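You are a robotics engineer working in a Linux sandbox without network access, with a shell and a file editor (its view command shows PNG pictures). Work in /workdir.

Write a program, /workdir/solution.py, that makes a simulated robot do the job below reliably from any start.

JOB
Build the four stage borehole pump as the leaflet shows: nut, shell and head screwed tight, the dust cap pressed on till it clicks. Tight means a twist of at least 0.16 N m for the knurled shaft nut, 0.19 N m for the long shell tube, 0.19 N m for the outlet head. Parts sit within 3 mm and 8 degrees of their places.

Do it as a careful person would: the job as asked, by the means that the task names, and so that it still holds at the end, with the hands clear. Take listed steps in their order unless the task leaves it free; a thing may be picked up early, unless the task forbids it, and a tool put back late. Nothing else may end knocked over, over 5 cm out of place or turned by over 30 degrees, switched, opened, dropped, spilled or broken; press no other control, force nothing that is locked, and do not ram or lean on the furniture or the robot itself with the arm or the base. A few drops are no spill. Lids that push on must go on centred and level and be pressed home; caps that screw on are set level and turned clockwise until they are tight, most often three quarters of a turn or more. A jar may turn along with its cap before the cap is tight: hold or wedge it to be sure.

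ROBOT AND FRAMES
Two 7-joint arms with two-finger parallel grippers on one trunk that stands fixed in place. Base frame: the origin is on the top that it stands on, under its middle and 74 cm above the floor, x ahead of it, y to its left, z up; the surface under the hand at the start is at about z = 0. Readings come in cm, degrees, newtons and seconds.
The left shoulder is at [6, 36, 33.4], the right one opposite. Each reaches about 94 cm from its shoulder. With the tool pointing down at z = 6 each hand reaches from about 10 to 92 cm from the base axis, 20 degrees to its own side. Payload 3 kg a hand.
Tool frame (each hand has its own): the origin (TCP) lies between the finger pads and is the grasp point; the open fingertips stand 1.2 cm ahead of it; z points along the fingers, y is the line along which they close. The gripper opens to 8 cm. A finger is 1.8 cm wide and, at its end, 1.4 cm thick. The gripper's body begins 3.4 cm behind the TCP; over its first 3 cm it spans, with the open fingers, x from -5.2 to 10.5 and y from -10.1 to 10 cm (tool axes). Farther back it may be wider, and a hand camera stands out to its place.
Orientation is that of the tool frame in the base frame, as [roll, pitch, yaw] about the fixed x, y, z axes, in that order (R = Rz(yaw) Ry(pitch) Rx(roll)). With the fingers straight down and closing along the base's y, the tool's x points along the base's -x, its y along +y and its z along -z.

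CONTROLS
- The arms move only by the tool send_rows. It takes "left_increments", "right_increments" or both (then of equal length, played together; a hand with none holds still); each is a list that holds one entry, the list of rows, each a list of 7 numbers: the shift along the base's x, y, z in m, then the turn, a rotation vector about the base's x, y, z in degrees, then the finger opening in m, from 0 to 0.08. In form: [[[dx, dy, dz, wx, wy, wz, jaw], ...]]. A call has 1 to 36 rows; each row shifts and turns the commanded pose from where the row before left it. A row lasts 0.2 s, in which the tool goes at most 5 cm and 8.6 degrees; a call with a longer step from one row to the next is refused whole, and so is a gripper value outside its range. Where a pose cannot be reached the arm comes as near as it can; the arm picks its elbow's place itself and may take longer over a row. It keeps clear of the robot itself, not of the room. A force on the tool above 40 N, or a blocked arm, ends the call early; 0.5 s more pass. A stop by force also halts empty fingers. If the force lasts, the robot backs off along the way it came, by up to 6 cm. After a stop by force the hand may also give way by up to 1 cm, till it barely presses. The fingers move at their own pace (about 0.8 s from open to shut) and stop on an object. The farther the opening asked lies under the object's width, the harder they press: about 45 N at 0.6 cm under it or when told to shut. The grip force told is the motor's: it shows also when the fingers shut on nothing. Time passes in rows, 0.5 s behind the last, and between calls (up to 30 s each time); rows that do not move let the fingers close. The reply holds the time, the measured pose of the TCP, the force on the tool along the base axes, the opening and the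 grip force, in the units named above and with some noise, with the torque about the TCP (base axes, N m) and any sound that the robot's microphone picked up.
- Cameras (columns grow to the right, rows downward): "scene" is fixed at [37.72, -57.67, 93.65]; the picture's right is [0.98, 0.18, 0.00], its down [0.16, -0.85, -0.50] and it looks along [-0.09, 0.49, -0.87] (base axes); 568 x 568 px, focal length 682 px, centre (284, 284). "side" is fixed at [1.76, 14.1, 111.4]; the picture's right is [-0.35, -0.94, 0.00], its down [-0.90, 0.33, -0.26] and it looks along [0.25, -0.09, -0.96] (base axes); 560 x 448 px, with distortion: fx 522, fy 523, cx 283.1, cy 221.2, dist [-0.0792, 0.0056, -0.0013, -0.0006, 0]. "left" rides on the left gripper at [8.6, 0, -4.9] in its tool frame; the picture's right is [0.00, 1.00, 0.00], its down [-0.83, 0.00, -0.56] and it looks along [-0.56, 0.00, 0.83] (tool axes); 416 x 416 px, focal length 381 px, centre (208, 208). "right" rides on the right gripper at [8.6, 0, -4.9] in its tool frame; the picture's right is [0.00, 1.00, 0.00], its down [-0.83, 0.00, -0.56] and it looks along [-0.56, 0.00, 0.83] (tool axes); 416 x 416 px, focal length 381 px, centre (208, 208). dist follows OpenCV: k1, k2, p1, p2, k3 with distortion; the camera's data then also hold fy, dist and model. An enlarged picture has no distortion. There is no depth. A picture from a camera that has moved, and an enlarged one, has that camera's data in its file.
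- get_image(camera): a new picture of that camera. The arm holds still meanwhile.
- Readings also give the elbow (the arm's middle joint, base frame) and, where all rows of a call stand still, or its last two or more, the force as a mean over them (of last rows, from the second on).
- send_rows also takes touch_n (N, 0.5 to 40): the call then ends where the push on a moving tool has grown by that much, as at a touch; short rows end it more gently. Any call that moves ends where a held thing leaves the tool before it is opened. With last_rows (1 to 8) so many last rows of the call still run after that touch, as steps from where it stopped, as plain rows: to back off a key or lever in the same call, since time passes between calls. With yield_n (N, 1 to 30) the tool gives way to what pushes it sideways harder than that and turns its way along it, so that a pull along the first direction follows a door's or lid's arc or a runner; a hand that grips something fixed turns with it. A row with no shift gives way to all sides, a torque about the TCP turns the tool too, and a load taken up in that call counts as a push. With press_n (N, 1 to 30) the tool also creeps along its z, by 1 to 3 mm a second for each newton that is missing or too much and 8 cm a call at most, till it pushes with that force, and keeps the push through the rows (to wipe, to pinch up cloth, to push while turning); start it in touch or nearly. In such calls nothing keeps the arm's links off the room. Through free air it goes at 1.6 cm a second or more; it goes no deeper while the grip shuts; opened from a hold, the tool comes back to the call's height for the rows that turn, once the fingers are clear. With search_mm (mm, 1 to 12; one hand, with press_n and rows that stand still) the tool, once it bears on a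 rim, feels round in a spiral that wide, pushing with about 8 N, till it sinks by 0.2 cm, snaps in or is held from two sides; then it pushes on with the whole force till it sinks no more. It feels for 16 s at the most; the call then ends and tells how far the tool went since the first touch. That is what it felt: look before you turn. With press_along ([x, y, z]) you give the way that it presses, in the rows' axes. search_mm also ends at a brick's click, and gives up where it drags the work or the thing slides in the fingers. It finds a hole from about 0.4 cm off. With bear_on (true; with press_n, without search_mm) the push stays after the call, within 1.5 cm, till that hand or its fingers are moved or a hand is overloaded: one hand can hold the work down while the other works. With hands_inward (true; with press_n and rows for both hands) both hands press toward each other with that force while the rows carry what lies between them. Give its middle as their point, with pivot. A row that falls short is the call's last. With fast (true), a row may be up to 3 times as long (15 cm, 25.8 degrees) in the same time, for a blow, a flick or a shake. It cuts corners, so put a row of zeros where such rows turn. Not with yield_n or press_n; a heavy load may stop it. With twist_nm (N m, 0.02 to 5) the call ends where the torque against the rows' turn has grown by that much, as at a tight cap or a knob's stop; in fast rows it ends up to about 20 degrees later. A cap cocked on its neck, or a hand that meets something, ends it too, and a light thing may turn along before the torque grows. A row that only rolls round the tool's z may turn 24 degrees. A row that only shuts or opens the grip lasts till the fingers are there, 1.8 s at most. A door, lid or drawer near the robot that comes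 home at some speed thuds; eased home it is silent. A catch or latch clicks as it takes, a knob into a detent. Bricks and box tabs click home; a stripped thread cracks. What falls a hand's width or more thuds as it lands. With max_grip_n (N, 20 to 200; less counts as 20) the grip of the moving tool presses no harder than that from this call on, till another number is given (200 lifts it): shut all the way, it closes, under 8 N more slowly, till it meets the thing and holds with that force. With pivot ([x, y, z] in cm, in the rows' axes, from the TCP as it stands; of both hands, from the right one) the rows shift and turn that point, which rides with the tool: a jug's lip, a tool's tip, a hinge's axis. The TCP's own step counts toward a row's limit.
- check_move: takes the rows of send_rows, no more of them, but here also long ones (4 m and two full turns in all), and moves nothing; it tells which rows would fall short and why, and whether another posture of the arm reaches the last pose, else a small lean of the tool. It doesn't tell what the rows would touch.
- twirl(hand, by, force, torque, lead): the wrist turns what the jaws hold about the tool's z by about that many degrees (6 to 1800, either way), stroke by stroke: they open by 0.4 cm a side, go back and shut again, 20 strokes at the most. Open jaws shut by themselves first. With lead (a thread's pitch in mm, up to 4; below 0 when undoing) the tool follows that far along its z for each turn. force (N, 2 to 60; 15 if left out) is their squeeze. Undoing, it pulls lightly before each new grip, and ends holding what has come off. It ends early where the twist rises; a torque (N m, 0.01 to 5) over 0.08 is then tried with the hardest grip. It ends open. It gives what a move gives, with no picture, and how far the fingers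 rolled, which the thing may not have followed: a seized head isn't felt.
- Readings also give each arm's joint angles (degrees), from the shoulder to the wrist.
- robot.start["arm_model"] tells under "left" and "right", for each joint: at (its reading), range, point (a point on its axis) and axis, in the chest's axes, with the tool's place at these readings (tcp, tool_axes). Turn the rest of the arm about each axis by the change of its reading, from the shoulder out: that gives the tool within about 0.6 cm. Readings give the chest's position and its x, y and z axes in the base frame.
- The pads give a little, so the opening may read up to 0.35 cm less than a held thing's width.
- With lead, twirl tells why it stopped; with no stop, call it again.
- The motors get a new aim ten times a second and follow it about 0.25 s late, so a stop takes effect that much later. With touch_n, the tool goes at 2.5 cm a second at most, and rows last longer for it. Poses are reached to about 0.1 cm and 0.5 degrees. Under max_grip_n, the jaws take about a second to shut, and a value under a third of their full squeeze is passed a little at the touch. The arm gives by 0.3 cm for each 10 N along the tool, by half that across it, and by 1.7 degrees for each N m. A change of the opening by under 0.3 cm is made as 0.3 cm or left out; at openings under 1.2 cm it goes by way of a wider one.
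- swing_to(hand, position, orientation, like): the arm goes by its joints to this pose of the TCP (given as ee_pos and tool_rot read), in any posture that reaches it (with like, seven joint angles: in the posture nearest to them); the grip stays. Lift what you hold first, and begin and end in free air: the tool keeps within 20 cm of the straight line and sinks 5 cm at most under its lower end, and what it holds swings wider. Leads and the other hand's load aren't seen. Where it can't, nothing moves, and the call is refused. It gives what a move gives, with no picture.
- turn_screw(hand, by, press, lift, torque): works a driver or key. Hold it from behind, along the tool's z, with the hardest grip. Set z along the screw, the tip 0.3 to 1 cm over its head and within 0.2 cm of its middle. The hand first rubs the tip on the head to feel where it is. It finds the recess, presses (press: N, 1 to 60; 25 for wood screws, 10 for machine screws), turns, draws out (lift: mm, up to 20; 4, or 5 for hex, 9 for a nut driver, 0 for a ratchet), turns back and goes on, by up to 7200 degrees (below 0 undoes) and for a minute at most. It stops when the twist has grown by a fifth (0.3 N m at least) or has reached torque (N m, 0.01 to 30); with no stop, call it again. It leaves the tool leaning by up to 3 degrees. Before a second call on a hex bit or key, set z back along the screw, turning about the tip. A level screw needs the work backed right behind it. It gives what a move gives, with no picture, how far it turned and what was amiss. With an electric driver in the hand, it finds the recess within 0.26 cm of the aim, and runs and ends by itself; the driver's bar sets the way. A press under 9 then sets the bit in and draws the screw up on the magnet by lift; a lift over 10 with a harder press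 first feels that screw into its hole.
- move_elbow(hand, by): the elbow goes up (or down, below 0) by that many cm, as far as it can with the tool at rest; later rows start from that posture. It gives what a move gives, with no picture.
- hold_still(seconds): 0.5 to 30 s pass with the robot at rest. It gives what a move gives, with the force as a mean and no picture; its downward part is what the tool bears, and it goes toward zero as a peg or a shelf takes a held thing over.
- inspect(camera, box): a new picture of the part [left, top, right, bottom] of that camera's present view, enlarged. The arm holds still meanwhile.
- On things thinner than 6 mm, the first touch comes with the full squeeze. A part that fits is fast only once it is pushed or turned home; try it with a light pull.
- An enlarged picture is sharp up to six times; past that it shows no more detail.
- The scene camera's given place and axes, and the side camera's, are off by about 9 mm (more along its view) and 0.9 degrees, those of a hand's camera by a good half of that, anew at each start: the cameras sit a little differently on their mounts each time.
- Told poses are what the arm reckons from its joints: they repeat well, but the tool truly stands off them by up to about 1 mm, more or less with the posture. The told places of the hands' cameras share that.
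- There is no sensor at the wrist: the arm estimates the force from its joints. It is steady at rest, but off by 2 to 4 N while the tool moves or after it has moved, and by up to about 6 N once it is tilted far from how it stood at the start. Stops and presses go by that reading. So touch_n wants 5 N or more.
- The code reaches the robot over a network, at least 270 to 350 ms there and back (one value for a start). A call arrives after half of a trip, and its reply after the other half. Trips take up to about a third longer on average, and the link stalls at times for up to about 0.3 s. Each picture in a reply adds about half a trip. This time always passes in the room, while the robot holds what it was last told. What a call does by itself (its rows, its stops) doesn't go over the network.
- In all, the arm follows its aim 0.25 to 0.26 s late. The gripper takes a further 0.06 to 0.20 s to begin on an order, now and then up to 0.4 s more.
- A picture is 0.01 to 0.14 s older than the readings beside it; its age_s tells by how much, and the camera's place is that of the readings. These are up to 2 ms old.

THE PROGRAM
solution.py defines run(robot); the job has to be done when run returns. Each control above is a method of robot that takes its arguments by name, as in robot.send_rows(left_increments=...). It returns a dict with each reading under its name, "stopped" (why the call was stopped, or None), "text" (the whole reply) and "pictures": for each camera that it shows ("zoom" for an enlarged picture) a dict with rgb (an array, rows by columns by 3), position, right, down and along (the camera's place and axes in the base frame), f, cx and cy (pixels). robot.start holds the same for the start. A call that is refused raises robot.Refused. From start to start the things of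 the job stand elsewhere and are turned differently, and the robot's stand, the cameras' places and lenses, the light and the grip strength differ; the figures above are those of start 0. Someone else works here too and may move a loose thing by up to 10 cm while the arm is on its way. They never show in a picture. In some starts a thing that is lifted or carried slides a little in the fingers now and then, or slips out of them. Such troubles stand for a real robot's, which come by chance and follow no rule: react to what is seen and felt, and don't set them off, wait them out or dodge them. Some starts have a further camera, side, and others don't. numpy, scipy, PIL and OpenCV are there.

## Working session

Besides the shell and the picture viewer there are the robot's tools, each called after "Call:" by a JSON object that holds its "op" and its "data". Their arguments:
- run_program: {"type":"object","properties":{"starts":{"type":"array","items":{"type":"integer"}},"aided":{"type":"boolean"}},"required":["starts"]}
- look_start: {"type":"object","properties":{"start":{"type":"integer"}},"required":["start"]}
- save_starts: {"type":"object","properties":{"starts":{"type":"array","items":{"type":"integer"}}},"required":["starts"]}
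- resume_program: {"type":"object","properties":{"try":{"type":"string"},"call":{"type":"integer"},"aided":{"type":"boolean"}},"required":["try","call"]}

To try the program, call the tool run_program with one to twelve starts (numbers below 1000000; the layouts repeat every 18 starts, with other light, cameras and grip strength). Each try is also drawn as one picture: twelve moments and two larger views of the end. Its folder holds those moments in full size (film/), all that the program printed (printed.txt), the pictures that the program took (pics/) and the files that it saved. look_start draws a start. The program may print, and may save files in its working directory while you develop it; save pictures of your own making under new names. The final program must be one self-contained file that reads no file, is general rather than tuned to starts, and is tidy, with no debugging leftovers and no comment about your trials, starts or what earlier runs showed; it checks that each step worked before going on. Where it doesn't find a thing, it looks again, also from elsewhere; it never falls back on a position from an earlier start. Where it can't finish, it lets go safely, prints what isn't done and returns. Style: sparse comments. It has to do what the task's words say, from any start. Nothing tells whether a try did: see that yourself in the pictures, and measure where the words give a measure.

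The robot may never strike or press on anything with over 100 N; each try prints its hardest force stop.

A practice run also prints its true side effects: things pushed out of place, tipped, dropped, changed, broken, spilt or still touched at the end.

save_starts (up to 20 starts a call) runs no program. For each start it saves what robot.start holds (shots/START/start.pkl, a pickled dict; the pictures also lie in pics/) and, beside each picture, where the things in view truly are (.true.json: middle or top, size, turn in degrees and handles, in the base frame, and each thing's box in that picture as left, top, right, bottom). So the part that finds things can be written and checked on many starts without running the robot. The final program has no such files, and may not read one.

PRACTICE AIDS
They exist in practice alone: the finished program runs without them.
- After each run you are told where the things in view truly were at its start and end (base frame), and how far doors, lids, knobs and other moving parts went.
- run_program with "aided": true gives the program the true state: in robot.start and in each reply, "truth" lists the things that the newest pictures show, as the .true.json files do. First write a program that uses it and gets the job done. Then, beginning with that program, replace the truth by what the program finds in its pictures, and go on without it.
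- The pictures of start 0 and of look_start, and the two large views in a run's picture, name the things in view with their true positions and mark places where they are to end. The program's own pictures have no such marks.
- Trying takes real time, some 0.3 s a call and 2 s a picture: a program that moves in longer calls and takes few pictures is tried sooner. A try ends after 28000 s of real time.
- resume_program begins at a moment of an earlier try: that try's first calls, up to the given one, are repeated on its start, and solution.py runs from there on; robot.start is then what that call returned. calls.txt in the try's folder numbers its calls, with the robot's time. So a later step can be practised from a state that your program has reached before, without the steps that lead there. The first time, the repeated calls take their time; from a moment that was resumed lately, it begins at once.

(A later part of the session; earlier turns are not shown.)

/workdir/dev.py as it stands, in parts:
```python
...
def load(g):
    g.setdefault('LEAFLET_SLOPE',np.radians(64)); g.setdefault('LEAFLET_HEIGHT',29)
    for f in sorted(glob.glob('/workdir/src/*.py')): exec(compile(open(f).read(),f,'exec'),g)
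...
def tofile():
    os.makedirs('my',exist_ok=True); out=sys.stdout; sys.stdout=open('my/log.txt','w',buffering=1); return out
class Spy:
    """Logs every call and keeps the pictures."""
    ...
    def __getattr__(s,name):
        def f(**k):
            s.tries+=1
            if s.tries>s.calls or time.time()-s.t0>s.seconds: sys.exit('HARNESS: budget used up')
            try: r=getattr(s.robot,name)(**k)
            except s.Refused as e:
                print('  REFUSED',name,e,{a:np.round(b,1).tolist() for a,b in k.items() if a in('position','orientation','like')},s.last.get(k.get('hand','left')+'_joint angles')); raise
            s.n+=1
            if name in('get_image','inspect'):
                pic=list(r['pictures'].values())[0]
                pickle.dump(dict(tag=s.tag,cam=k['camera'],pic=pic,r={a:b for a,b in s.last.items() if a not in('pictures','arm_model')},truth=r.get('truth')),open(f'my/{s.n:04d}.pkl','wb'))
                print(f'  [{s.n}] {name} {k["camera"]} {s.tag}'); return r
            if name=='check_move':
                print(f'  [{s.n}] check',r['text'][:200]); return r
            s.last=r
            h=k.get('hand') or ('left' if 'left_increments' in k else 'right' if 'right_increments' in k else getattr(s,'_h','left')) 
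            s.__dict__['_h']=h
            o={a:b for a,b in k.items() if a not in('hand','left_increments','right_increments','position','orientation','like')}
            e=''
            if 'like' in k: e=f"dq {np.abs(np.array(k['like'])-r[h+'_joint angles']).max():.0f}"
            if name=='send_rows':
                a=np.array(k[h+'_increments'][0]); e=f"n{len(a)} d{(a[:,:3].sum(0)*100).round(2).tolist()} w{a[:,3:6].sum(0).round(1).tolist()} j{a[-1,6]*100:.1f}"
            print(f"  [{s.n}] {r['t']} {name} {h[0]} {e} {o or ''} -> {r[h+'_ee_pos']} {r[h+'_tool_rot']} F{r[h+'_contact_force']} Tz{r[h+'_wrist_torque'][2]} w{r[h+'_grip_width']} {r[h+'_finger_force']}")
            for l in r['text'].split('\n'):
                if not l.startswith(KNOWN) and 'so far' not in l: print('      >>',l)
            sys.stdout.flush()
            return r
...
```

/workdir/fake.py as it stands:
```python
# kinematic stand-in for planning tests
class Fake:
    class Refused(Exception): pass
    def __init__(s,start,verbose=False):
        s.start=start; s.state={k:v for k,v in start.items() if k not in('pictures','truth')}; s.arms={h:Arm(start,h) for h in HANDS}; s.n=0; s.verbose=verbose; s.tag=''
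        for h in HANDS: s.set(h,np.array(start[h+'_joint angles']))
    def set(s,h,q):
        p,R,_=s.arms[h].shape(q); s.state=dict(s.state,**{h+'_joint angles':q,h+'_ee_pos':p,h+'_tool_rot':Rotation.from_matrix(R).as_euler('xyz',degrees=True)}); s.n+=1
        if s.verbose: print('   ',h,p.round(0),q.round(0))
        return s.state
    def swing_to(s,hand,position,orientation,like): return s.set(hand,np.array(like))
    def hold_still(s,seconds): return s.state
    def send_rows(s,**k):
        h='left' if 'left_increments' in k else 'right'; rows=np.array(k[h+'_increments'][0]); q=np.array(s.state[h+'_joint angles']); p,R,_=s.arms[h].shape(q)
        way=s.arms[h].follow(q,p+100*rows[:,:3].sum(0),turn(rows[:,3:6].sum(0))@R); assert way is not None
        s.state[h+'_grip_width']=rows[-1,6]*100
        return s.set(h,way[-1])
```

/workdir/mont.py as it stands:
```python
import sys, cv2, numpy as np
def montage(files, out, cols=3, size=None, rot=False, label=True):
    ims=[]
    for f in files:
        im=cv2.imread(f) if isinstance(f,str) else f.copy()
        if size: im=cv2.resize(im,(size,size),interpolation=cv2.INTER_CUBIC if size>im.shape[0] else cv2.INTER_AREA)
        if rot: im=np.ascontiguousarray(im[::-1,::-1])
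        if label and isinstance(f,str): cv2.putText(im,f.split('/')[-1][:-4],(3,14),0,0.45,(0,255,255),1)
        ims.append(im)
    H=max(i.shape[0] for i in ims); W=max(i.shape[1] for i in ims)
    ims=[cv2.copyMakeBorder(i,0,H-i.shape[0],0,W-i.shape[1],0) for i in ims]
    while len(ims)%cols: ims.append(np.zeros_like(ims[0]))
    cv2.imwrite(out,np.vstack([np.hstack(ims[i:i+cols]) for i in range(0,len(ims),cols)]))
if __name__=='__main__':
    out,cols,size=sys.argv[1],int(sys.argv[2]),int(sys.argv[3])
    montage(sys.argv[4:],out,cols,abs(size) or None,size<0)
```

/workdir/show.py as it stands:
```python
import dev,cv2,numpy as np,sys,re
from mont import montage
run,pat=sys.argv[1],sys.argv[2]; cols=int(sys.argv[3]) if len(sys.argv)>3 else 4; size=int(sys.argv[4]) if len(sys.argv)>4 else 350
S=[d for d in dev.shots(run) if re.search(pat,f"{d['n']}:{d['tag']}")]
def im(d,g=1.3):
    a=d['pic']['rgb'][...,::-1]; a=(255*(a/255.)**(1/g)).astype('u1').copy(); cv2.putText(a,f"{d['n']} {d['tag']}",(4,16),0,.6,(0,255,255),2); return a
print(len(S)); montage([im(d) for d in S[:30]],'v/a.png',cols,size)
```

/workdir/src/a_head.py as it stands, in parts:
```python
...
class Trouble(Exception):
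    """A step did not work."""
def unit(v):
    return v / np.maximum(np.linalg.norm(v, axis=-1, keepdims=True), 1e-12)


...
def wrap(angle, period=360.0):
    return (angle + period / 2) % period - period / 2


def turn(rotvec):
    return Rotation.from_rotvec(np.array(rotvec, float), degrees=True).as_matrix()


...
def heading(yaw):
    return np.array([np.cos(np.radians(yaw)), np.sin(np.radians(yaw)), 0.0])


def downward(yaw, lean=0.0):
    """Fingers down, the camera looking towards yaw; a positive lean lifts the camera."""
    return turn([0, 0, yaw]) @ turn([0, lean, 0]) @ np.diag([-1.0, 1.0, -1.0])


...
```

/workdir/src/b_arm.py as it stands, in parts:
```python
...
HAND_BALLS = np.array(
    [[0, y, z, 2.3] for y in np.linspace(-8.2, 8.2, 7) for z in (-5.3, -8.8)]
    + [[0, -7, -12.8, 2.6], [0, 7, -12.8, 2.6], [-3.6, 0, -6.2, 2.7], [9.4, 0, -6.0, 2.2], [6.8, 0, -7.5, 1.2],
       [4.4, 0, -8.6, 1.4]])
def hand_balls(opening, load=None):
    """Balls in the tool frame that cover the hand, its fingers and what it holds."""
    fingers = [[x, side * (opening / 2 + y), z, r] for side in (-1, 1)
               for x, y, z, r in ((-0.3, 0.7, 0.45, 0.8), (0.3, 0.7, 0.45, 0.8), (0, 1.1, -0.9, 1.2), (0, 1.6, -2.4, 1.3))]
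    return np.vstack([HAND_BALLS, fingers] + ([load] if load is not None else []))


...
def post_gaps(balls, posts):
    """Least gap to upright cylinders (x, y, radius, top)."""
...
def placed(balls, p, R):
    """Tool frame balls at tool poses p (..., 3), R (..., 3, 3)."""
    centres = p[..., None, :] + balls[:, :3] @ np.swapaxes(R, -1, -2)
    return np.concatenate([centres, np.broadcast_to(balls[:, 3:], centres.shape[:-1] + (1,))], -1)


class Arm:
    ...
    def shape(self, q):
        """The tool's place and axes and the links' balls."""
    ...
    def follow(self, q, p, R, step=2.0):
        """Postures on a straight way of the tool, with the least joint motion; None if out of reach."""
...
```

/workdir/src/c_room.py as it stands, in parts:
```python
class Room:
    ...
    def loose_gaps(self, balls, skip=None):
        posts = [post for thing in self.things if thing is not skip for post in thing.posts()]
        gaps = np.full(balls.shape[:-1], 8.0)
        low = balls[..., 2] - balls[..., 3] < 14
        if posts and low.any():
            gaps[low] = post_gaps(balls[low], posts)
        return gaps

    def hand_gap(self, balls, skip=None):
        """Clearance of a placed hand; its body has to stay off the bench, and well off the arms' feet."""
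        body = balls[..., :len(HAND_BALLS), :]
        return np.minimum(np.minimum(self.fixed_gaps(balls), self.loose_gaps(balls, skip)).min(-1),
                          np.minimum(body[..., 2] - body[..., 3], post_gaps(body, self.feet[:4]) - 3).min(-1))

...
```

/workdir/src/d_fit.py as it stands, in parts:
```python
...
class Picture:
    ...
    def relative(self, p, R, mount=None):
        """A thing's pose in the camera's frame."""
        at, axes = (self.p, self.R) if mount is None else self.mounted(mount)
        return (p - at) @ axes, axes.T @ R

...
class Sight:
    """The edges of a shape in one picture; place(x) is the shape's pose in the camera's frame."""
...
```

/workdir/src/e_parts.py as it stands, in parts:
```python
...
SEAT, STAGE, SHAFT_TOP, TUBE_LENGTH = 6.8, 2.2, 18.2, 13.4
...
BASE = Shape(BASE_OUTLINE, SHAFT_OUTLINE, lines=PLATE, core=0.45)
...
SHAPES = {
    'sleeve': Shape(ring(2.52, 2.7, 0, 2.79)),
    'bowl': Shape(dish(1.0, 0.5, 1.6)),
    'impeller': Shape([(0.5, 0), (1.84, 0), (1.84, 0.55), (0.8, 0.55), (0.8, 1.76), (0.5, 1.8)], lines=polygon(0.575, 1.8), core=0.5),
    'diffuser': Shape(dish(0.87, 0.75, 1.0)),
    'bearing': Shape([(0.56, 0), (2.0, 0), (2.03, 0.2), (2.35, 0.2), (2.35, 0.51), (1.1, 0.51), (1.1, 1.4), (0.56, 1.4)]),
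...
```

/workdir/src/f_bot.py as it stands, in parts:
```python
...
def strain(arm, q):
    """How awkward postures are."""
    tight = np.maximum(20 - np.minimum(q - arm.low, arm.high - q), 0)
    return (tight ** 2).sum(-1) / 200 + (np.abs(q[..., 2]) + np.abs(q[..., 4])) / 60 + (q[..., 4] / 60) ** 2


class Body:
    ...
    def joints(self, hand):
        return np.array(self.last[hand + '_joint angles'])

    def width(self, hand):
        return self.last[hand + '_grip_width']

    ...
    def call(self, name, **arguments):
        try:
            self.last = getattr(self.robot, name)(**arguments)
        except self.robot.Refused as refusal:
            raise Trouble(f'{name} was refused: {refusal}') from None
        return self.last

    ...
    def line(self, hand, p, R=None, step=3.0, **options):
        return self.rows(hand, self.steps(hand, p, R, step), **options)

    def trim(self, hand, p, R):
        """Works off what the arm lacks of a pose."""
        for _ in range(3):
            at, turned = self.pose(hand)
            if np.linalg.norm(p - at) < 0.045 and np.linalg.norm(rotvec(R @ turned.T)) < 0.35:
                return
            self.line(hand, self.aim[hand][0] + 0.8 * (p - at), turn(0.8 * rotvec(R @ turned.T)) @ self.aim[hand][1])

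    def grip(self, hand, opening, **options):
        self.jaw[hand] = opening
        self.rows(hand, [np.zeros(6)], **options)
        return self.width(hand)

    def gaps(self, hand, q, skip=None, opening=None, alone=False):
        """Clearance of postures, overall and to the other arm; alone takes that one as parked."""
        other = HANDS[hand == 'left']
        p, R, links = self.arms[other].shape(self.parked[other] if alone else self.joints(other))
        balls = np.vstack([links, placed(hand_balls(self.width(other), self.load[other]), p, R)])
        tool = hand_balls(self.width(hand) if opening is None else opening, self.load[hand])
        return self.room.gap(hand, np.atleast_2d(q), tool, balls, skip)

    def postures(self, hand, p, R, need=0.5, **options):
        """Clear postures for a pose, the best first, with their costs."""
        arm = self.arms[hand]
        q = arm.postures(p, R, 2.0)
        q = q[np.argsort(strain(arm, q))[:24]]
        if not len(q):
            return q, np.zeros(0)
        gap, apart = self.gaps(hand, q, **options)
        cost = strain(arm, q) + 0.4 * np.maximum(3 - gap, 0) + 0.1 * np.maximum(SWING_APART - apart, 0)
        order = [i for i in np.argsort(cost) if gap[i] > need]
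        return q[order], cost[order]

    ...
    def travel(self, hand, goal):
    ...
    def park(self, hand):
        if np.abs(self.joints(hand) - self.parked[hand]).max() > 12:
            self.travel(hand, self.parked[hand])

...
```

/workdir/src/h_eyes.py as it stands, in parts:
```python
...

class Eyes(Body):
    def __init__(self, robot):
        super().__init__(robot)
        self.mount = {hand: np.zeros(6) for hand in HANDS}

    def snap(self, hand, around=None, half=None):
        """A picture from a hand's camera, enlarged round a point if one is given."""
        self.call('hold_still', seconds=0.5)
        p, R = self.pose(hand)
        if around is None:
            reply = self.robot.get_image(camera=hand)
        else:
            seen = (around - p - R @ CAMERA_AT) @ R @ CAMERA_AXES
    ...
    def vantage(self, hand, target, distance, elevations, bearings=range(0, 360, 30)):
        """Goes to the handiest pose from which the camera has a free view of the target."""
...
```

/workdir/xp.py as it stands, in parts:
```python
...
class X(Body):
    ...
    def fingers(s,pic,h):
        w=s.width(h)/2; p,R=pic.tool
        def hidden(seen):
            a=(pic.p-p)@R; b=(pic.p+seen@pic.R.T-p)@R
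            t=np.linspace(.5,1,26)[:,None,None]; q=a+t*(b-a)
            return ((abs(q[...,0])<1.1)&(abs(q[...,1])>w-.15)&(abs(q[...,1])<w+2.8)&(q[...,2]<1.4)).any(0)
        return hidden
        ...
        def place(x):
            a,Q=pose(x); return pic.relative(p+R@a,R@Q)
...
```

```bash
cd /workdir; cat runs/006_start0/solution.py | head -40; python3 - <<'E'
import pickle,numpy as np
np.set_printoptions(precision=3,suppress=True)
print(pickle.load(open('/tmp/cal.pkl','rb')))
E
python3 show.py 006 'base|cal' 6 260
```

```text
import sys; sys.path.insert(0,'/workdir')
import dev; dev.load(globals()); exec(open('/workdir/xp.py').read())
def run(robot):
    robot=dev.Spy(robot); b=X(robot)
    b.park('left'); b.park('right')
    G=dict(sleeve=(3.2,5.4),bowl=(1.7,4.92),impeller=(2.0,1.6),diffuser=(1.42,4.92),bearing=(1.85,2.2))
    cur=None
    for kind in ['sleeve']+['bowl','impeller','diffuser']*4+['bearing']:
        t=b.T[kind][0]; h='left' if t.p[1]>5 else 'right'; print('==',kind,h)
        if cur and cur!=h: b.park(cur)
        cur=h; yaw=-40 if h=='left' else 40
        b.pick(h,t,*G[kind])
        to=b.over(h,t,18.8,yaw)
        to(18.8); to(15.3-G[kind][0] if kind!='bearing' else 15.4,step=1,touch_n=8)
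        b.grip(h,G[kind][1]+1.2); b.load[h]=None
        b.line(h,b.aim[h][0]*[1,1,0]+23*UP)
        b.truth(b.snap(h,'after_'+kind,b.B[h]+11*UP,6.5))
    b.go(h,*view_pose(b.B[h]+11*UP,150*np.sign(yaw)*0+yaw*3,12,25)); b.snap(h,'side',b.B[h]+11*UP,8)
{'left': array([38.486,  3.962, -0.001, -0.166,  0.614,  0.026,  0.237,  0.101,
       -0.51 ]), 'right': array([38.404,  3.926, -0.018, -0.083, -0.383, -0.224, -0.182,  0.037,
        0.504])}
0Traceback (most recent call last):
  File "/workdir/show.py", line 7, in <module>
    print(len(S)); montage([im(d) for d in S[:30]],'v/a.png',cols,size)
                   ~~~~~~~^^^^^^^^^^^^^^^^^^^^^^^^^^^^^^^^^^^^^^^^^^^^^
  File "/workdir/mont.py", line 10, in montage
    H=max(i.shape[0] for i in ims); W=max(i.shape[1] for i in ims)
ValueError: max() iterable argument is empty
```

View /workdir/v/a.png

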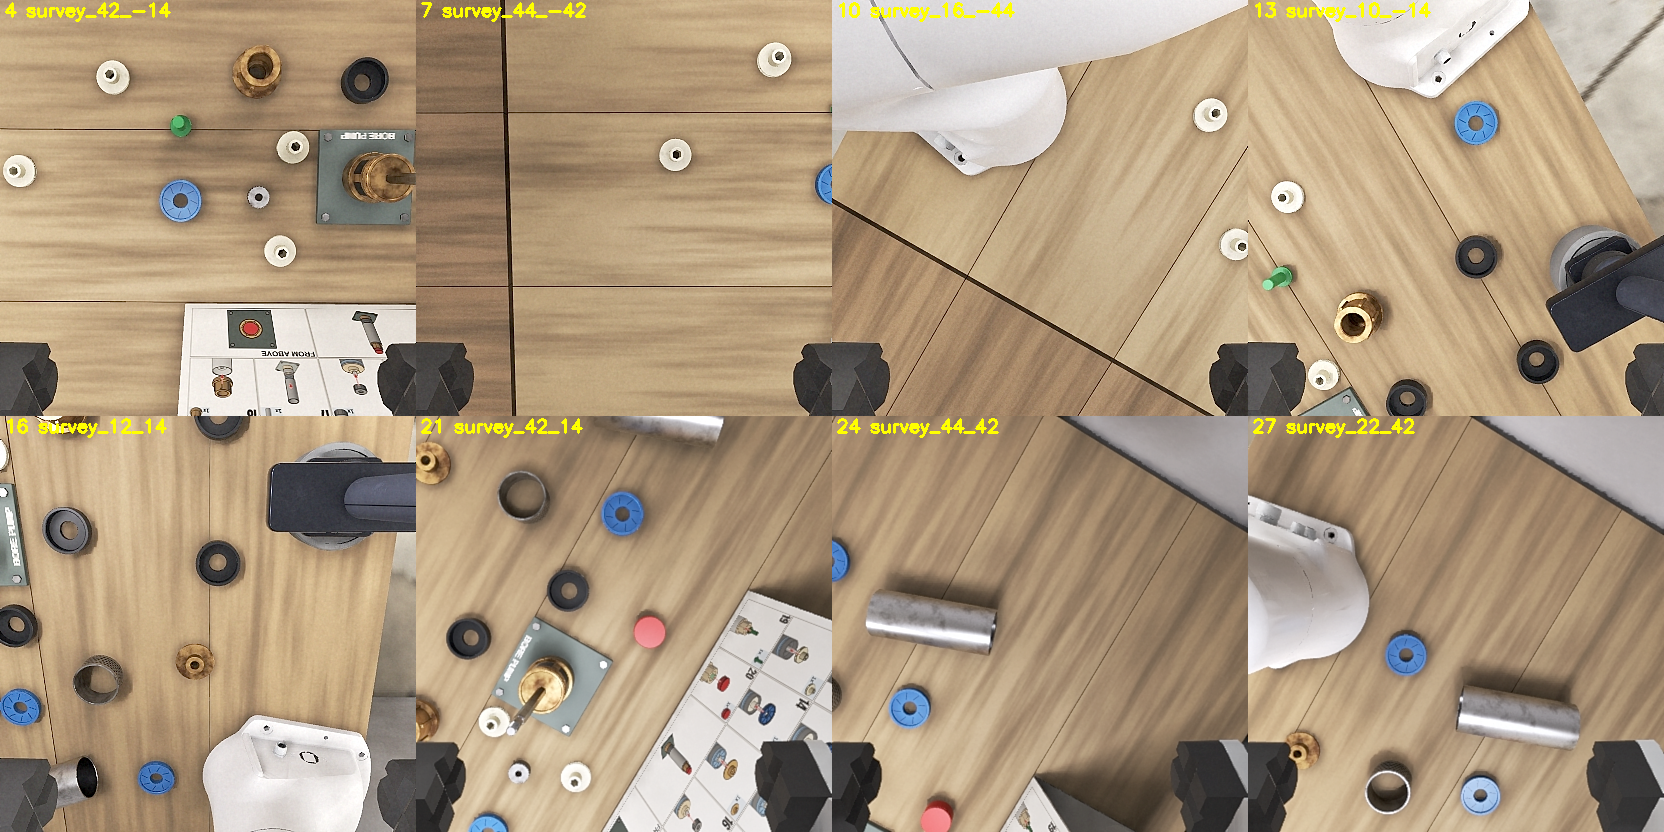

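```bash
cd /workdir; python3 - <<'E'
import re
def sub(f,a,b):
    s=open(f).read(); assert a in s,(f,a); open(f,'w').write(s.replace(a,b))
sub('src/b_arm.py',"[-3.6, 0, -6.2, 2.7]","[-3.5, 0, -5.9, 2.25]")
sub('src/c_room.py',"np.minimum(body[..., 2] - body[..., 3], post_gaps(body, self.feet[:4]) - 3).min(-1))","np.minimum(body[..., 2] - body[..., 3], post_gaps(body, self.feet[:4]) - 2.3).min(-1))")
sub('src/f_bot.py',"0.4 * np.maximum(3 - gap, 0) + 0.1","0.3 * np.maximum(3 - gap, 0) + 2 * np.maximum(1 - gap, 0) + 0.1")
s=open('src/e_parts.py').read()
s=s.rstrip('\n')+'''
# The width between the pads, and how high over the part's foot the fingers end.
GRIPS = {'sleeve': (5.4, 1.4), 'bowl': (4.92, 0.35), 'impeller': (1.6, 0.75), 'diffuser': (4.92, 0.2), 'bearing': (2.2, 0.68),
         'nut': (2.46, 0.2), 'tube': (5.48, 1.6), 'head': (4.5, 2.0), 'valve': (1.2, 3.1), 'cap': (3.7, 0.8)}


class Thing:
    """A part; p is the middle of its foot, the z of R its axis. While it is held, both are in the tool frame."""

    def __init__(self, kind, p, R=np.eye(3)):
        self.kind, self.shape, self.p, self.R = kind, SHAPES[kind], np.array(p, float), R

    def middle(self):
        return self.p + self.R[:, 2] * self.shape.height / 2

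    def upright(self):
        return self.R[2, 2] > 0.9

    def balls(self):
        r, h = self.shape.radius, self.shape.height
        size = min(r, h / 2, 1.4)
        levels = np.linspace(size, h - size, int((h - 2 * size) / size + 1.9))
        return np.array([[*(self.p + self.R @ ((r - size) * heading(a) + z * UP)), size + 0.2]
                         for a in range(0, 360, 60) for z in levels])

    def posts(self):
        r, h = self.shape.radius, self.shape.height
        if abs(self.R[2, 2]) > 0.7:
            return [(*self.middle()[:2], r, self.middle()[2] + h / 2)]
        ends = np.linspace(min(r / 2, h / 2), max(h - r / 2, h / 2), int(h / r) + 1)
        return [(*(self.p + t * self.R[:, 2])[:2], 1.1 * r, 2 * r) for t in ends]


'''
open('src/e_parts.py','w').write(s)

s=open('src/h_eyes.py').read()
s=s.replace('''class Eyes(Body):
    def __init__(self, robot):
        super().__init__(robot)
        self.mount = {hand: np.zeros(6) for hand in HANDS}
''','''def behind_fingers(picture):
    """Tells which points, in the camera's frame, the picture's own fingers hide."""
    p, R = picture.tool
    eye = (picture.p - p) @ R

    def hidden(seen):
        ray = seen @ picture.R.T @ R
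        x, y, z = np.moveaxis(eye + np.minimum(np.arange(5, 13, 0.25)[:, None, None] / np.linalg.norm(ray, axis=1)[:, None], 1) * ray, -1, 0)
        out = np.abs(y) - picture.width / 2
        return ((np.abs(x) < 1.05) & (out > -0.1) & (out < 1.7 + 0.35 * (1.2 - z)) & (z < 1.35)).any(0)

    return hidden


def sight(picture, shape, pose):
    """pose(x) is the shape's pose in the base frame."""
    return Sight(picture, shape, lambda x: picture.relative(*pose(x)), behind_fingers(picture))


class Eyes(Body):
    def __init__(self, robot):
        super().__init__(robot)
        self.mount = {hand: np.zeros(6) for hand in HANDS}
        self.base = {}
        self.base_yaw = self.hex_yaw = 0.0
''')
s=s.rstrip('\n')+'''

    def calibrate(self, hand, base):
        """Finds how the camera sits on its hand, and where that hand has the pump's axis."""
        ahead = np.degrees(np.arctan2(*(base - self.arms[hand].shoulder)[1::-1]))
        pictures = []
        for distance, elevations, bearing in ((36, (80, 70), 90), (24, (62, 72), -90), (27, (32, 42, 52), -45), (22, (40, 50, 60), 45)):
            self.vantage(hand, base + 9 * UP, distance, elevations, ahead + bearing + np.array([0, -20, 20, -40, 40]))
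            pictures.append(self.snap(hand, base + 8 * UP, 12))
        sights = [Sight(picture, BASE, lambda x, picture=picture: picture.relative(x[:3], turn([0, 0, x[3]]), x[4:]),
                        behind_fingers(picture)) for picture in pictures]
        x, support = fit(sights, [*base, self.base_yaw, *self.mount[hand]], [1, 1, 0.1, 2, 1, 1, 1, 0.5, 0.5, 0.5],
                         (0.7, 0.5, 0.35, 0.25, 0.15, 0.1, 0.06, 0.04, 0.03))
        print('calibrated', hand, x.round(3), support)
        if support < 0.3:
            raise Trouble(f'the {hand} camera does not make out the pump base')
        self.base[hand], self.base_yaw, self.mount[hand] = x[:3], x[3], x[4:]


'''
open('src/h_eyes.py','w').write(s)
E
cat > src/i_hands.py <<'E'
# ---------------------------------------------------------------- picking and placing

# Leans of the hand with what each costs. At 45 degrees the shaft passes the palm, so a part can be lowered far down it.
LEVEL = {0: 0.0}
STEEP = {0: 0.0, 20: 0.6, -20: 0.6, 32: 1.0, -27: 1.2, 45: 1.2, 50: 1.6, 55: 2.0}
DEEP = {45: 0.0, 50: 0.6, 55: 1.5, 0: 2.5, 20: 3.0, -20: 3.0, 32: 3.2, -27: 3.5}
HOVER, LIFT = 8.0, 1.5


def grasp_pose(thing, yaw, lean):
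    R = downward(yaw, lean)
    pad = R @ [-0.7 * np.clip(lean / 40, -1, 1), 0, 1.2]
    tip = 1.2 * abs(R[2, 2]) + 0.9 * abs(R[2, 0])
    foot = thing.p[2] if thing.upright() else 0.0
    return (thing.middle() - pad) * [1, 1, 0] + (foot + GRIPS[thing.kind][1] + tip) * UP, R


def opening_for(thing):
    return min(GRIPS[thing.kind][0] + 1.8, 8.0)


class Hands(Eyes):
    def __init__(self, robot):
        super().__init__(robot)
        self.hand, self.held = 'right', None

    def use(self, hand):
        super().use(hand)
        self.hand = hand

    def approach(self, hand, q, thing, opening):
        """The posture at which a clear way to the grasp at q begins, or None."""
        arm = self.arms[hand]
        p, R, _ = arm.shape(q)
        rise = arm.follow(q, p + LIFT * UP, R)
        for steep in (0, 0.7, 3) if rise is not None else ():
            way = arm.follow(rise[-1], p + LIFT * UP + (HOVER - LIFT) * unit(steep * UP - R[:, 2]), R)
            if way is not None and self.gaps(hand, way, thing, opening, True)[0].min() > 0.4:
                return way[-1]
        return None

    def best_grasp(self, thing, leans, banned, hands=HANDS, limit=np.inf):
        """The handiest grasp under a limit of cost, as (cost, hand, yaw, lean, posture above it), or None."""
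        best, opening = None, opening_for(thing)
        yaws = range(0, 360, 15)
        if not thing.upright():
            yaws = np.degrees(np.arctan2(thing.R[1, 2], thing.R[0, 2])) + np.array([0, 180])
        for (lean, extra), yaw in itertools.product(leans.items(), yaws):
            p, R = grasp_pose(thing, yaw, lean)
            if extra > limit or self.room.hand_gap(placed(hand_balls(opening), p, R), thing) < 0.25:
                continue
            for hand in hands:
                if any(hand == h and lean == tilt and abs(wrap(yaw - turned)) < 20 for h, turned, tilt in banned):
                    continue
                postures, costs = self.postures(hand, p, R, 0.25, skip=thing, opening=opening, alone=True)
                for q, cost in zip(postures[:6:2], costs[:6:2] + extra + 0.3 * (hand != self.hand)):
                    above = self.approach(hand, q, thing, opening) if cost < limit else None
                    if above is not None:
                        best, limit = (cost, hand, yaw, lean, above), cost
        return best

    def locate(self, thing, picture):
        """Refines where a thing on the bench is; returns how well the picture bears it out."""
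        if thing.upright():
            starts = [[*thing.p[:2], 0, yaw] for yaw in (range(0, 60, 12) if thing.kind == 'impeller' else [0])]

            def pose(x):
                return x[:3], turn([0, 0, x[3]])
        else:
            starts = [[*thing.middle()[:2], thing.shape.radius, 0]]

            def pose(x):
                R = turn([0, 0, x[3]]) @ thing.R
                return x[:3] - R[:, 2] * thing.shape.height / 2, R
        edges = sight(picture, thing.shape, pose)
        x, support = max((fit([edges], x, [1, 1, 0.03, 20], (0.4, 0.25, 0.15, 0.08, 0.04, 0.03)) for x in starts), key=lambda f: f[1])
        print('located', thing.kind, x.round(2), round(support, 2))
        if support > 0.4:
            thing.p, thing.R = pose(x)
        return support

    def reachable(self, hand, *places):
        shifts = np.diff([self.aim[hand][0], *places], axis=0) / 100
        rows = [[*shift.tolist(), 0, 0, 0, min(self.jaw[hand], 8) / 100] for shift in shifts]
        return 'fall short' not in self.robot.check_move(**{hand + '_increments': [rows]})['text']

    def holds(self, hand, thing):
        return abs(self.width(hand) + 0.2 - GRIPS[thing.kind][0]) < 0.5 and self.last[hand + '_finger_force'] > 8

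    def take(self, thing, grasp):
        """One try at a grasp; returns None when the thing is in hand, else what was amiss."""
        _, hand, yaw, lean, above = grasp
        self.use(hand)
        self.grip(hand, opening_for(thing))
        self.travel(hand, above)
        picture = self.snap(hand, thing.middle(), np.hypot(thing.shape.radius, thing.shape.height / 2) + 1.5)
        if self.locate(thing, picture) <= 0.4:
            return 'unseen'
        if not thing.upright():
            yaw += wrap(np.degrees(np.arctan2(thing.R[1, 2], thing.R[0, 2])) - yaw, 180)
        p, R = grasp_pose(thing, yaw, lean)
        hover, goal = self.aim[hand][0], p + picture.drift
        if not self.reachable(hand, goal + LIFT * UP, goal):
            return 'barred'
        if self.line(hand, goal + LIFT * UP, R, 1.0, touch_n=9) or self.line(hand, goal, R, 0.5, touch_n=9):
            self.line(hand, hover)
            return 'blocked'
        self.trim(hand, goal, R)
        self.grip(hand, 0, max_grip_n=200)
        if self.holds(hand, thing):
            self.rows(hand, [np.r_[LIFT / 3 * UP, 0, 0, 0]] * 3)
        if self.holds(hand, thing):
            self.line(hand, hover, step=1.5)
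        if not self.holds(hand, thing):
            self.grip(hand, opening_for(thing))
            self.line(hand, hover)
            return 'lost'
        self.room.things.remove(thing)
        thing.p, thing.R = (thing.p - p) @ R, R.T @ thing.R
        self.held, self.load[hand] = thing, thing.balls()
        return None

    def in_hand(self, picture):
        """Refines how the held part sits between the fingers."""
        thing, (p, R) = self.held, picture.tool
        half = thing.shape.height / 2

        def seat(x):
            Q = turn([x[3], x[4], 0]) @ thing.R @ turn([0, 0, x[5]])
            return thing.middle() + x[:3] - half * Q[:, 2], Q

        edges = sight(picture, thing.shape, lambda x: (p + R @ seat(x)[0], R @ seat(x)[1]))
        x, support = fit([edges], np.zeros(6), [0.3, 0.05, 0.3, 1, 4, 8], (0.15, 0.1, 0.06, 0.04, 0.025, 0.015))
        print('in hand', thing.kind, x.round(2), round(support, 2))
        if support > 0.35:
            thing.p, thing.R = seat(x)
        return support

    def pose_for(self, foot, yaw):
        """The tool pose near a yaw that has the held part upright with its foot at a place."""
        thing = self.held
        R = downward(yaw)
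        axis = R @ thing.R[:, 2]
        R = turn(unit(np.cross(axis, UP)) * np.degrees(np.arccos(np.clip(axis[2], -1, 1)))) @ R
        if thing.kind == 'impeller':
            x, y, _ = R @ thing.R[:, 0]
            R = turn([0, 0, wrap(self.hex_yaw - np.degrees(np.arctan2(y, x)), 60)]) @ R
        return foot - R @ thing.p, R

    def bring(self, foot, depth):
        """Carries the held part to where it can be lowered by depth from a place; returns the tool's yaw there."""
        hand, best = self.hand, None
        arm = self.arms[hand]
        for yaw in range(0, 360, 20):
            p, R = self.pose_for(foot, yaw)
            postures, costs = self.postures(hand, p, R, 0.2)
            for q, cost in zip(postures[:6:2], costs[:6:2] + np.abs(postures[:6:2] - self.joints(hand)).max(1) / 150):
                way = arm.follow(q, p - depth * UP, R) if best is None or cost < best[0] else None
                if way is not None and self.sweep_gap(way) > 0.5:
                    cost += strain(arm, way[-1]) / 2
                    best = (cost, yaw, q) if best is None or cost < best[0] else best
        if best is None:
            raise Trouble(f'the {hand} hand cannot bring the {self.held.kind} to {np.round(foot)}')
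        self.travel(hand, best[2])
        return best[1]

    def sweep_gap(self, way):
        """Clearance of postures at the pump, which the hand and its load may come near."""
        pump, load = self.room.pump, self.load[self.hand]
        self.room.pump, self.load[self.hand] = pump[:1], None
        gap = self.gaps(self.hand, way)[0].min()
        self.room.pump, self.load[self.hand] = pump, load
        return gap

    def let_go(self, opening):
        self.grip(self.hand, opening)
        self.held = self.load[self.hand] = None


E
cat > src/j_job.py <<'E'
# ---------------------------------------------------------------- the job

STACK = ([('sleeve', 3.0)] + [(kind, SEAT + rise + STAGE * stage) for stage in range(4)
                              for kind, rise in (('bowl', 0), ('impeller', 0.5), ('diffuser', 1.4))] + [('bearing', SEAT + 4 * STAGE)])


class Fitter(Hands):
    def grow(self, top):
        x, y, _ = self.base['right']
        self.room.pump = [(x, y, 7.8, 1.2), (x, y, 2.85, max(top, 7)), (x, y, 0.55, SHAFT_TOP)]

    def fetch(self, kind, leans):
        banned = {}
        for _ in range(8):
            best = None
            for thing in [thing for thing in self.room.things if thing.kind == kind]:
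                grasp = self.best_grasp(thing, leans, banned.get(thing, ()), limit=best[1][0] if best else np.inf)
                best = (thing, grasp) if grasp else best
            if best is None:
                raise Trouble(f'no way to take a {kind}')
            thing, grasp = best
            print('==', kind, thing.p.round(1), np.round(grasp[0], 2), grasp[1:4], grasp[4].round())
            amiss = self.take(thing, grasp)
            if amiss is None:
                return
            print('amiss', amiss)
            if amiss in ('barred', 'blocked'):
                banned.setdefault(thing, []).append(grasp[1:4])
        raise Trouble(f'could not take a {kind}')

    def lowest(self, seat):
        """How far down the shaft the held part's foot can go before the shaft's tip meets the hand."""
        for z in np.arange(SHAFT_TOP, seat - 0.05, -0.1):
            p, R = self.pose_for((z - 0.1) * UP, 0)
            if post_gaps(placed(HAND_BALLS, p, R), [(0, 0, 0.5, SHAFT_TOP)]).min() < 0.05:
                return z
        return seat

    def thread_on(self, kind, seat):
        self.fetch(kind, DEEP if seat < 11.5 else STEEP)
        hand, base = self.hand, self.base[self.hand]
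        yaw = self.bring(base + (SHAFT_TOP + 1.5) * UP, SHAFT_TOP + 1.5 - self.lowest(seat))
        picture = self.snap(hand)
        self.in_hand(picture)
        p, R = self.pose_for(base + (SHAFT_TOP + 0.6) * UP, yaw)
        self.line(hand, p + picture.drift, R)
        self.trim(hand, p + picture.drift, R)
        low = self.lowest(seat)
        depth = SHAFT_TOP + 0.6 - low
        stopped = self.line(hand, self.aim[hand][0] - max(depth - 1.2, 0) * UP, step=0.5, touch_n=7)
        if not stopped:
            stopped = self.line(hand, self.aim[hand][0] - 1.2 * UP, step=0.2, touch_n=6)
        print('lowered', kind, 'seat', seat, 'low', low, 'at', SHAFT_TOP + 0.6 - (p + picture.drift - self.pose(hand)[0])[2], stopped)
        self.let_go(opening_for(self.held) - 0.5)
        self.line(hand, p + 2 * UP)
        self.grow(seat + SHAPES[kind].height)


E
cat > xp2.py <<'E'
# development: known parts instead of the survey
import pickle
np.set_printoptions(precision=2,suppress=True,linewidth=170)
NAMES={'strainer sleeve':'sleeve','stage bowl':'bowl','stage impeller':'impeller','diffuser plate':'diffuser','top bearing':'bearing','knurled shaft nut':'nut','check valve':'valve'}
def lying(kind,x,y,yaw):
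    R=turn([0,0,yaw])@turn([0,90,0]); S=SHAPES[kind]; return Thing(kind,np.array([x,y,S.radius])-R[:,2]*S.height/2,R)
def known(layout):
    L=pickle.load(open('/tmp/layouts.pkl','rb'))[layout]
    T=[Thing(NAMES[t['name']],[*t['centre'][:2],0]) for t in L]
    if layout==0: T+=[lying('tube',34.2,36.35,20),Thing('head',[26.8,-8.9,0]),Thing('cap',[45.8,14.8,0])]
    return T
def start0(robot,gone=(),top=7):
    robot.start['arm_model']=pickle.load(open('/workdir/runs/007_start0/my/start.pkl','rb'))['arm_model']
    b=Fitter(robot); b.room.things=[t for t in known(0) if t.kind not in gone]
    C=pickle.load(open('/tmp/cal.pkl','rb')); b.base={h:C[h][:3].copy() for h in HANDS}; b.mount={h:C[h][3:] for h in HANDS}
    b.room.wall_y=61; b.room.leaflet=(53,-18,26); b.grow(top); return b
def truth(b,tag,z=11,half=6.5):
    b.robot.tag=tag; b.snap(b.hand,b.base[b.hand]+z*UP,half); b.robot.tag=''
    for t in b.robot.truth or []:
        c=t.get('centre')
        if c and np.hypot(*(c-b.base['right'])[:2])<4: print('    TRUE',t['name'],c,t['yaw'],t['tilt'])
E
python3 - <<'E'
s=open('/workdir/dev.py').read()
s=s.replace("pic=list(r['pictures'].values())[0]\n","pic=list(r['pictures'].values())[0]; s.truth=r.get('truth')\n")
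open('/workdir/dev.py','w').write(s)
E
cat > /tmp/t.py <<'E'
import dev,time; dev.load(globals()); exec(open('xp2.py').read()); exec(open('fake.py').read())
for lay in range(18):
    st=pickle.load(open(f'shots/{lay}/start.pkl','rb')); b=Fitter(Fake(st)); b.room.things=known(lay)
    b.base={h:np.array([40,4,0.]) for h in HANDS}; b.room.wall_y=61; b.room.leaflet=(57,-18,26); b.room.pump=[(40,90,1,1)]
    t0=time.time(); out=[]
    for t in b.room.things:
        if min(np.hypot(t.p[0]-6,abs(t.p[1])-36)-19,np.hypot(*t.p[:2])-15)>0: continue
        g=b.best_grasp(t,STEEP,())
        out.append(f"{t.kind[:4]}{t.p[:2].round().astype(int).tolist()}:"+(f"{g[0]:.1f},{g[1][0]},{g[2]},{g[3]}" if g else 'NONE'))
    print(lay,round(time.time()-t0,1),*out)
E
python3 - < /tmp/t.py
```

```text
0 3.7 bowl[11, -8]:0.6,l,165,0 diff[19, 36]:NONE diff[4, -22]:1.8,l,270,-20 bowl[11, 7]:1.3,r,225,-20 bear[14, 19]:1.2,r,345,20
1 4.0 diff[12, 6]:1.3,r,255,0 diff[11, 18]:1.2,r,330,20 impe[19, -36]:2.4,l,210,-20 valv[18, -23]:1.3,l,270,-20
2 2.7 bowl[8, 19]:2.0,r,135,-20 diff[11, -19]:1.6,l,30,20
3 0.8 impe[20, -26]:1.6,l,195,-20
4 0.9 valv[19, -26]:1.5,l,210,-20
5 3.2 impe[11, 25]:2.6,r,105,-27 diff[24, 39]:1.9,r,180,-20 bowl[19, 32]:2.0,r,135,-20 impe[9, 12]:1.3,r,15,20
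6 2.7 impe[16, -44]:2.9,r,315,50 diff[19, 25]:1.5,r,270,20 impe[11, -20]:1.4,l,270,-20
7 2.2 slee[20, 27]:1.3,r,105,-20 valv[12, 2]:1.3,r,240,-20
8 1.9 diff[9, 9]:1.4,r,210,-20 bear[22, -29]:1.6,l,240,-20
9 2.1 slee[9, 18]:1.5,r,330,20 bowl[19, 28]:1.5,r,120,-20
10 1.3 diff[14, -1]:0.6,r,150,0 bowl[18, 28]:1.6,r,105,-20 impe[17, -24]:1.6,l,255,-20
11 2.3 slee[12, 1]:1.7,r,210,-20 impe[19, -26]:1.6,l,180,-20 bowl[18, 22]:0.8,r,150,0
12 1.6 bowl[14, -4]:0.6,l,120,0 bowl[19, 24]:1.0,r,270,20
13 3.2 impe[25, -36]:1.5,l,225,-20 impe[20, -46]:2.0,r,330,45
14 1.6 bowl[13, 3]:1.4,r,240,-20 impe[8, -21]:1.8,l,255,-20 impe[6, -12]:1.1,l,135,0
15 0.0
16 2.4 impe[10, 1]:3.3,r,30,50 bowl[14, 49]:4.6,l,0,45 bear[22, 38]:2.5,r,330,32
17 0.0
```

```bash
cd /workdir; cat > /tmp/t.py <<'E'
import dev,time; dev.load(globals()); exec(open('xp2.py').read()); exec(open('fake.py').read())
st=pickle.load(open(f'shots/0/start.pkl','rb')); b=Fitter(Fake(st)); b.room.things=known(0)
b.base={h:np.array([40,4,0.]) for h in HANDS}; b.room.wall_y=61; b.room.leaflet=(57,-18,26); b.room.pump=[(40,90,1,1)]
t=[t for t in b.room.things if abs(t.p[0]-19.4)<.1][0]
for lean,yaws in ((-27,range(130,231,10)),(50,range(-50,51,15))):
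  for yaw in yaws:
    p,R=grasp_pose(t,yaw,lean); B=placed(hand_balls(6.7),p,R); body=B[:len(HAND_BALLS)]
    print(lean,yaw,'guard',post_gaps(body,b.room.feet[:4]).min().round(1),'loose',b.room.loose_gaps(B,t).min().round(1),'table',(body[:,2]-body[:,3]).min().round(1),[len(b.postures(h,p,R,-9,alone=True)[0]) for h in HANDS])
b.room.things=[t for t in b.room.things if t.kind!='tube']; print(b.best_grasp(t,STEEP,()))
E
python3 - < /tmp/t.py
```

```text
-27 130 guard 1.7 loose -0.1 table 0.6 [24, 24]
-27 140 guard 3.1 loose 0.7 table 0.6 [24, 24]
-27 150 guard 4.0 loose -1.1 table 0.6 [24, 24]
-27 160 guard 4.0 loose -2.7 table 0.6 [24, 24]
-27 170 guard 4.0 loose -3.9 table 0.6 [24, 24]
-27 180 guard 4.0 loose -4.0 table 0.6 [24, 24]
-27 190 guard 4.0 loose -2.4 table 0.6 [24, 24]
-27 200 guard 4.0 loose -0.5 table 0.6 [24, 24]
-27 210 guard 4.0 loose 0.1 table 0.6 [24, 0]
-27 220 guard 3.1 loose -0.9 table 0.6 [24, 0]
-27 230 guard 1.7 loose -1.4 table 0.6 [24, 0]
50 -50 guard 3.6 loose -2.2 table 0.5 [24, 24]
50 -35 guard 4.1 loose -0.9 table 0.5 [24, 24]
50 -20 guard 4.0 loose -2.1 table 0.5 [24, 24]
50 -5 guard 3.9 loose -2.5 table 0.5 [24, 24]
50 10 guard 3.9 loose -1.5 table 0.5 [24, 0]
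50 25 guard 4.0 loose -1.6 table 0.5 [24, 0]
50 40 guard 4.2 loose -2.7 table 0.5 [24, 0]
(np.float64(2.895894621144822), 'right', 315, 45, array([ 25.49,  62.5 ,  51.53, 102.24,   1.49,  20.18,  96.24]))
```

```bash
cd /workdir; sed -i 's/yaws = range(0, 360, 15)/yaws = range(0, 360, 10)/' src/i_hands.py
cat > solution.py <<'E'
import sys; sys.path.insert(0,'/workdir')
import dev; dev.load(globals()); exec(open('/workdir/xp2.py').read())
def run(robot):
    con=dev.tofile(); robot=dev.Spy(robot,calls=600,seconds=1500); b=start0(robot)
    for h in ('left','right'):
        b.mount[h]=np.zeros(6); robot.tag='cal'; b.calibrate(h,np.array([38.9,3.6,0]))
    for kind,seat in STACK:
        robot.tag=kind; b.thread_on(kind,seat); truth(b,'after_'+kind,seat)
    b.park(b.hand); b.call('hold_still',seconds=.5)
E
```

```text
(no output)
```

Call:
{"op": "run_program", "data": {"starts": [0], "aided": true}}

```text
start 0: the program crashed; ended at 45 s after 27 calls; force stops 0; side effects: none; picture: runs/018_start0/film.png
truly, at the start (base frame, cm): strainer sleeve middle [25.7, 20.9, 1.4], turned -80.0 degrees; stage bowl middle [11.4, -8.1, 0.8], turned 74.0 degrees; stage impeller middle [47.3, -5.7, 0.9], turned 15.0 degrees; diffuser plate middle [19.4, 36.0, 0.5], turned 58.0 degrees; stage bowl middle [27.6, 3.3, 0.8], turned -58.0 degrees; stage impeller middle [37.9, -36.4, 0.9], turned -25.0 degrees; diffuser plate middle [36.2, 25.2, 0.5], turned 114.0 degrees; stage bowl middle [35.1, 14.2, 0.8], turned 64.0 degrees; stage impeller middle [27.2, -25.3, 0.9], turned 167.0 degrees; diffuser plate middle [3.7, -21.6, 0.5], turned -147.0 degrees; stage bowl middle [11.3, 6.8, 0.8], turned -146.0 degrees; stage impeller middle [35.0, -4.5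, 0.9], turned -165.0 degrees; diffuser plate middle [41.3, -17.5, 0.5], turned -23.0 degrees; top bearing middle [14.0, 19.0, 0.7], turned 58.0 degrees; check valve middle [32.7, -17.5, 2.1], turned -96.0 degrees; knurled shaft nut middle [40.8, -8.4, 0.6], turned -108.0 degrees
truly, at the end (base frame, cm): strainer sleeve middle [25.7, 20.9, 1.4], turned -80.0 degrees; stage bowl middle [11.4, -8.1, 0.8], turned 74.0 degrees; stage impeller middle [47.3, -5.7, 0.9], turned 15.0 degrees; diffuser plate middle [19.4, 36.0, 0.5], turned 58.0 degrees; stage bowl middle [27.6, 3.3, 0.8], turned -58.0 degrees; stage impeller middle [37.9, -36.4, 0.9], turned -25.0 degrees; diffuser plate middle [36.2, 25.2, 0.5], turned 114.0 degrees; stage bowl middle [35.1, 14.2, 0.8], turned 64.0 degrees; stage impeller middle [27.2, -25.3, 0.9], turned 167.0 degrees; diffuser plate middle [3.7, -21.6, 0.5], turned -147.0 degrees; stage bowl middle [11.3, 6.8, 0.8], turned -146.0 degrees; stage impeller middle [35.0, -4.5, 0.9], turned -165.0 degrees; diffuser plate middle [41.3, -17.5, 0.5], turned -23.0 degrees; top bearing middle [14.0, 19.0, 0.7], turned 58.0 degrees; check valve middle [32.7, -17.5, 2.1], turned -96.0 degrees; knurled shaft nut middle [40.8, -8.4, 0.6], turned -108.0 degrees
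Traceback (most recent call last):
  File "solution.py", line 8, in run
    robot.tag=kind; b.thread_on(kind,seat); truth(b,'after_'+kind,seat)
                    ~~~~~~~~~~~^^^^^^^^^^^
  File "/workdir/src/j_job.py", line 40, in thread_on
    self.fetch(kind, DEEP if seat < 11.5 else STEEP)
    ~~~~~~~~~~^^^^^^^^^^^^^^^^^^^^^^^^^^^^^^^^^^^^^^
  File "/workdir/src/j_job.py", line 23, in fetch
    amiss = self.take(thing, grasp)
  File "/workdir/src/i_hands.py", line 95, in take
    self.travel(hand, above)
    ~~~~~~~~~~~^^^^^^^^^^^^^
  File "/workdir/src/f_bot.py", line 202, in travel
    raise Trouble(f'no clear way for the {hand} arm')
<run_path>.Trouble: no clear way for the right arm
```

```bash
cd /workdir; grep -v "hold_still" runs/018_start0/my/log.txt | cut -c1-200; python3 show.py 018 cal 4 330
```

```text
  [1] 2.7 swing_to r dq 1  -> [36.09, -61.28, 41.56] [-180.0, 0.0, 140.2] F[2.9, 0.8, -2.0] Tz0.33 w8.0 0.1
  [2] 5.1 swing_to l dq 2  -> [38.47, 3.55, 36.46] [179.9, -24.3, -174.4] F[-1.0, 1.1, -0.9] Tz-0.02 w8.0 0.1
  [4] inspect left cal
  [5] 10.3 swing_to l dq 3  -> [39.15, 6.82, 24.38] [-180.0, -6.2, 85.4] F[-2.6, 1.3, -0.3] Tz0.18 w8.0 0.1
  [7] inspect left cal
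  [8] 13.7 send_rows l n2 d[-0.32, 4.48, 1.57] w[-10.0, 0.4, 5.0] j8.0  -> [38.83, 11.39, 25.92] [179.9, 4.0, 90.4] F[-2.4, 1.5, -2.9] Tz0.11 w8.0 0.0
  [10] inspect left cal
  [11] 18.5 swing_to l dq 1  -> [34.98, 6.79, 21.83] [179.8, 5.8, 140.8] F[-4.1, 3.2, -2.4] Tz0.03 w8.0 0.1
  [13] inspect left cal
calibrated left [38.46  3.99 -0.04  0.2  -0.37  0.76  0.04  0.15 -0.05 -0.59] 0.6243601897420238
  [14] 23.7 swing_to l dq 0  -> [45.86, 36.05, 41.66] [-179.9, 0.1, 160.1] F[-2.5, 1.9, 0.6] Tz0.06 w8.0 0.2
  [15] 27.3 swing_to r dq 11  -> [38.91, 3.27, 36.48] [180.0, -24.3, -79.4] F[2.0, 0.4, -0.6] Tz0.1 w8.0 0.0
  [17] inspect right cal
  [18] 32.4 swing_to r dq 8  -> [38.43, 3.59, 24.71] [-180.0, -16.0, -179.7] F[-0.6, -1.5, 0.0] Tz0.5 w8.0 0.2
  [20] inspect right cal
  [21] 36.8 send_rows r n7 d[-6.89, -7.49, -0.36] w[11.9, -28.4, 43.9] j8.0  -> [31.48, -3.87, 24.4] [-179.9, 13.8, -134.6] F[0.8, -0.4, -1.3] Tz0.18 w8.0 0.1
  [23] inspect right cal
  [24] 40.1 send_rows r n2 d[3.29, 1.54, -3.59] w[1.5, -1.3, 10.0] j8.0  -> [34.8, -2.41, 20.77] [-179.6, 15.7, -124.7] F[1.4, -0.7, -0.7] Tz0.5 w8.0 0.1
  [26] inspect right cal
calibrated right [38.37  3.94 -0.06  0.36 -0.23 -0.37 -0.12 -0.18 -0.05  0.53] 0.6680887906262657
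== sleeve [25.7 20.9  0. ] 0.54 ('right', 50, 45) [ 61.  75.  12.  34.   2. 114.  19.]
  [27] 44.7 send_rows r n1 d[0.0, 0.0, 0.0] w[0.0, 0.0, 0.0] j7.2  -> [34.82, -2.38, 20.75] [-179.6, 15.7, -124.8] F[1.2, -0.9, -0.5] Tz0.38 w7.2 0.0
8
```

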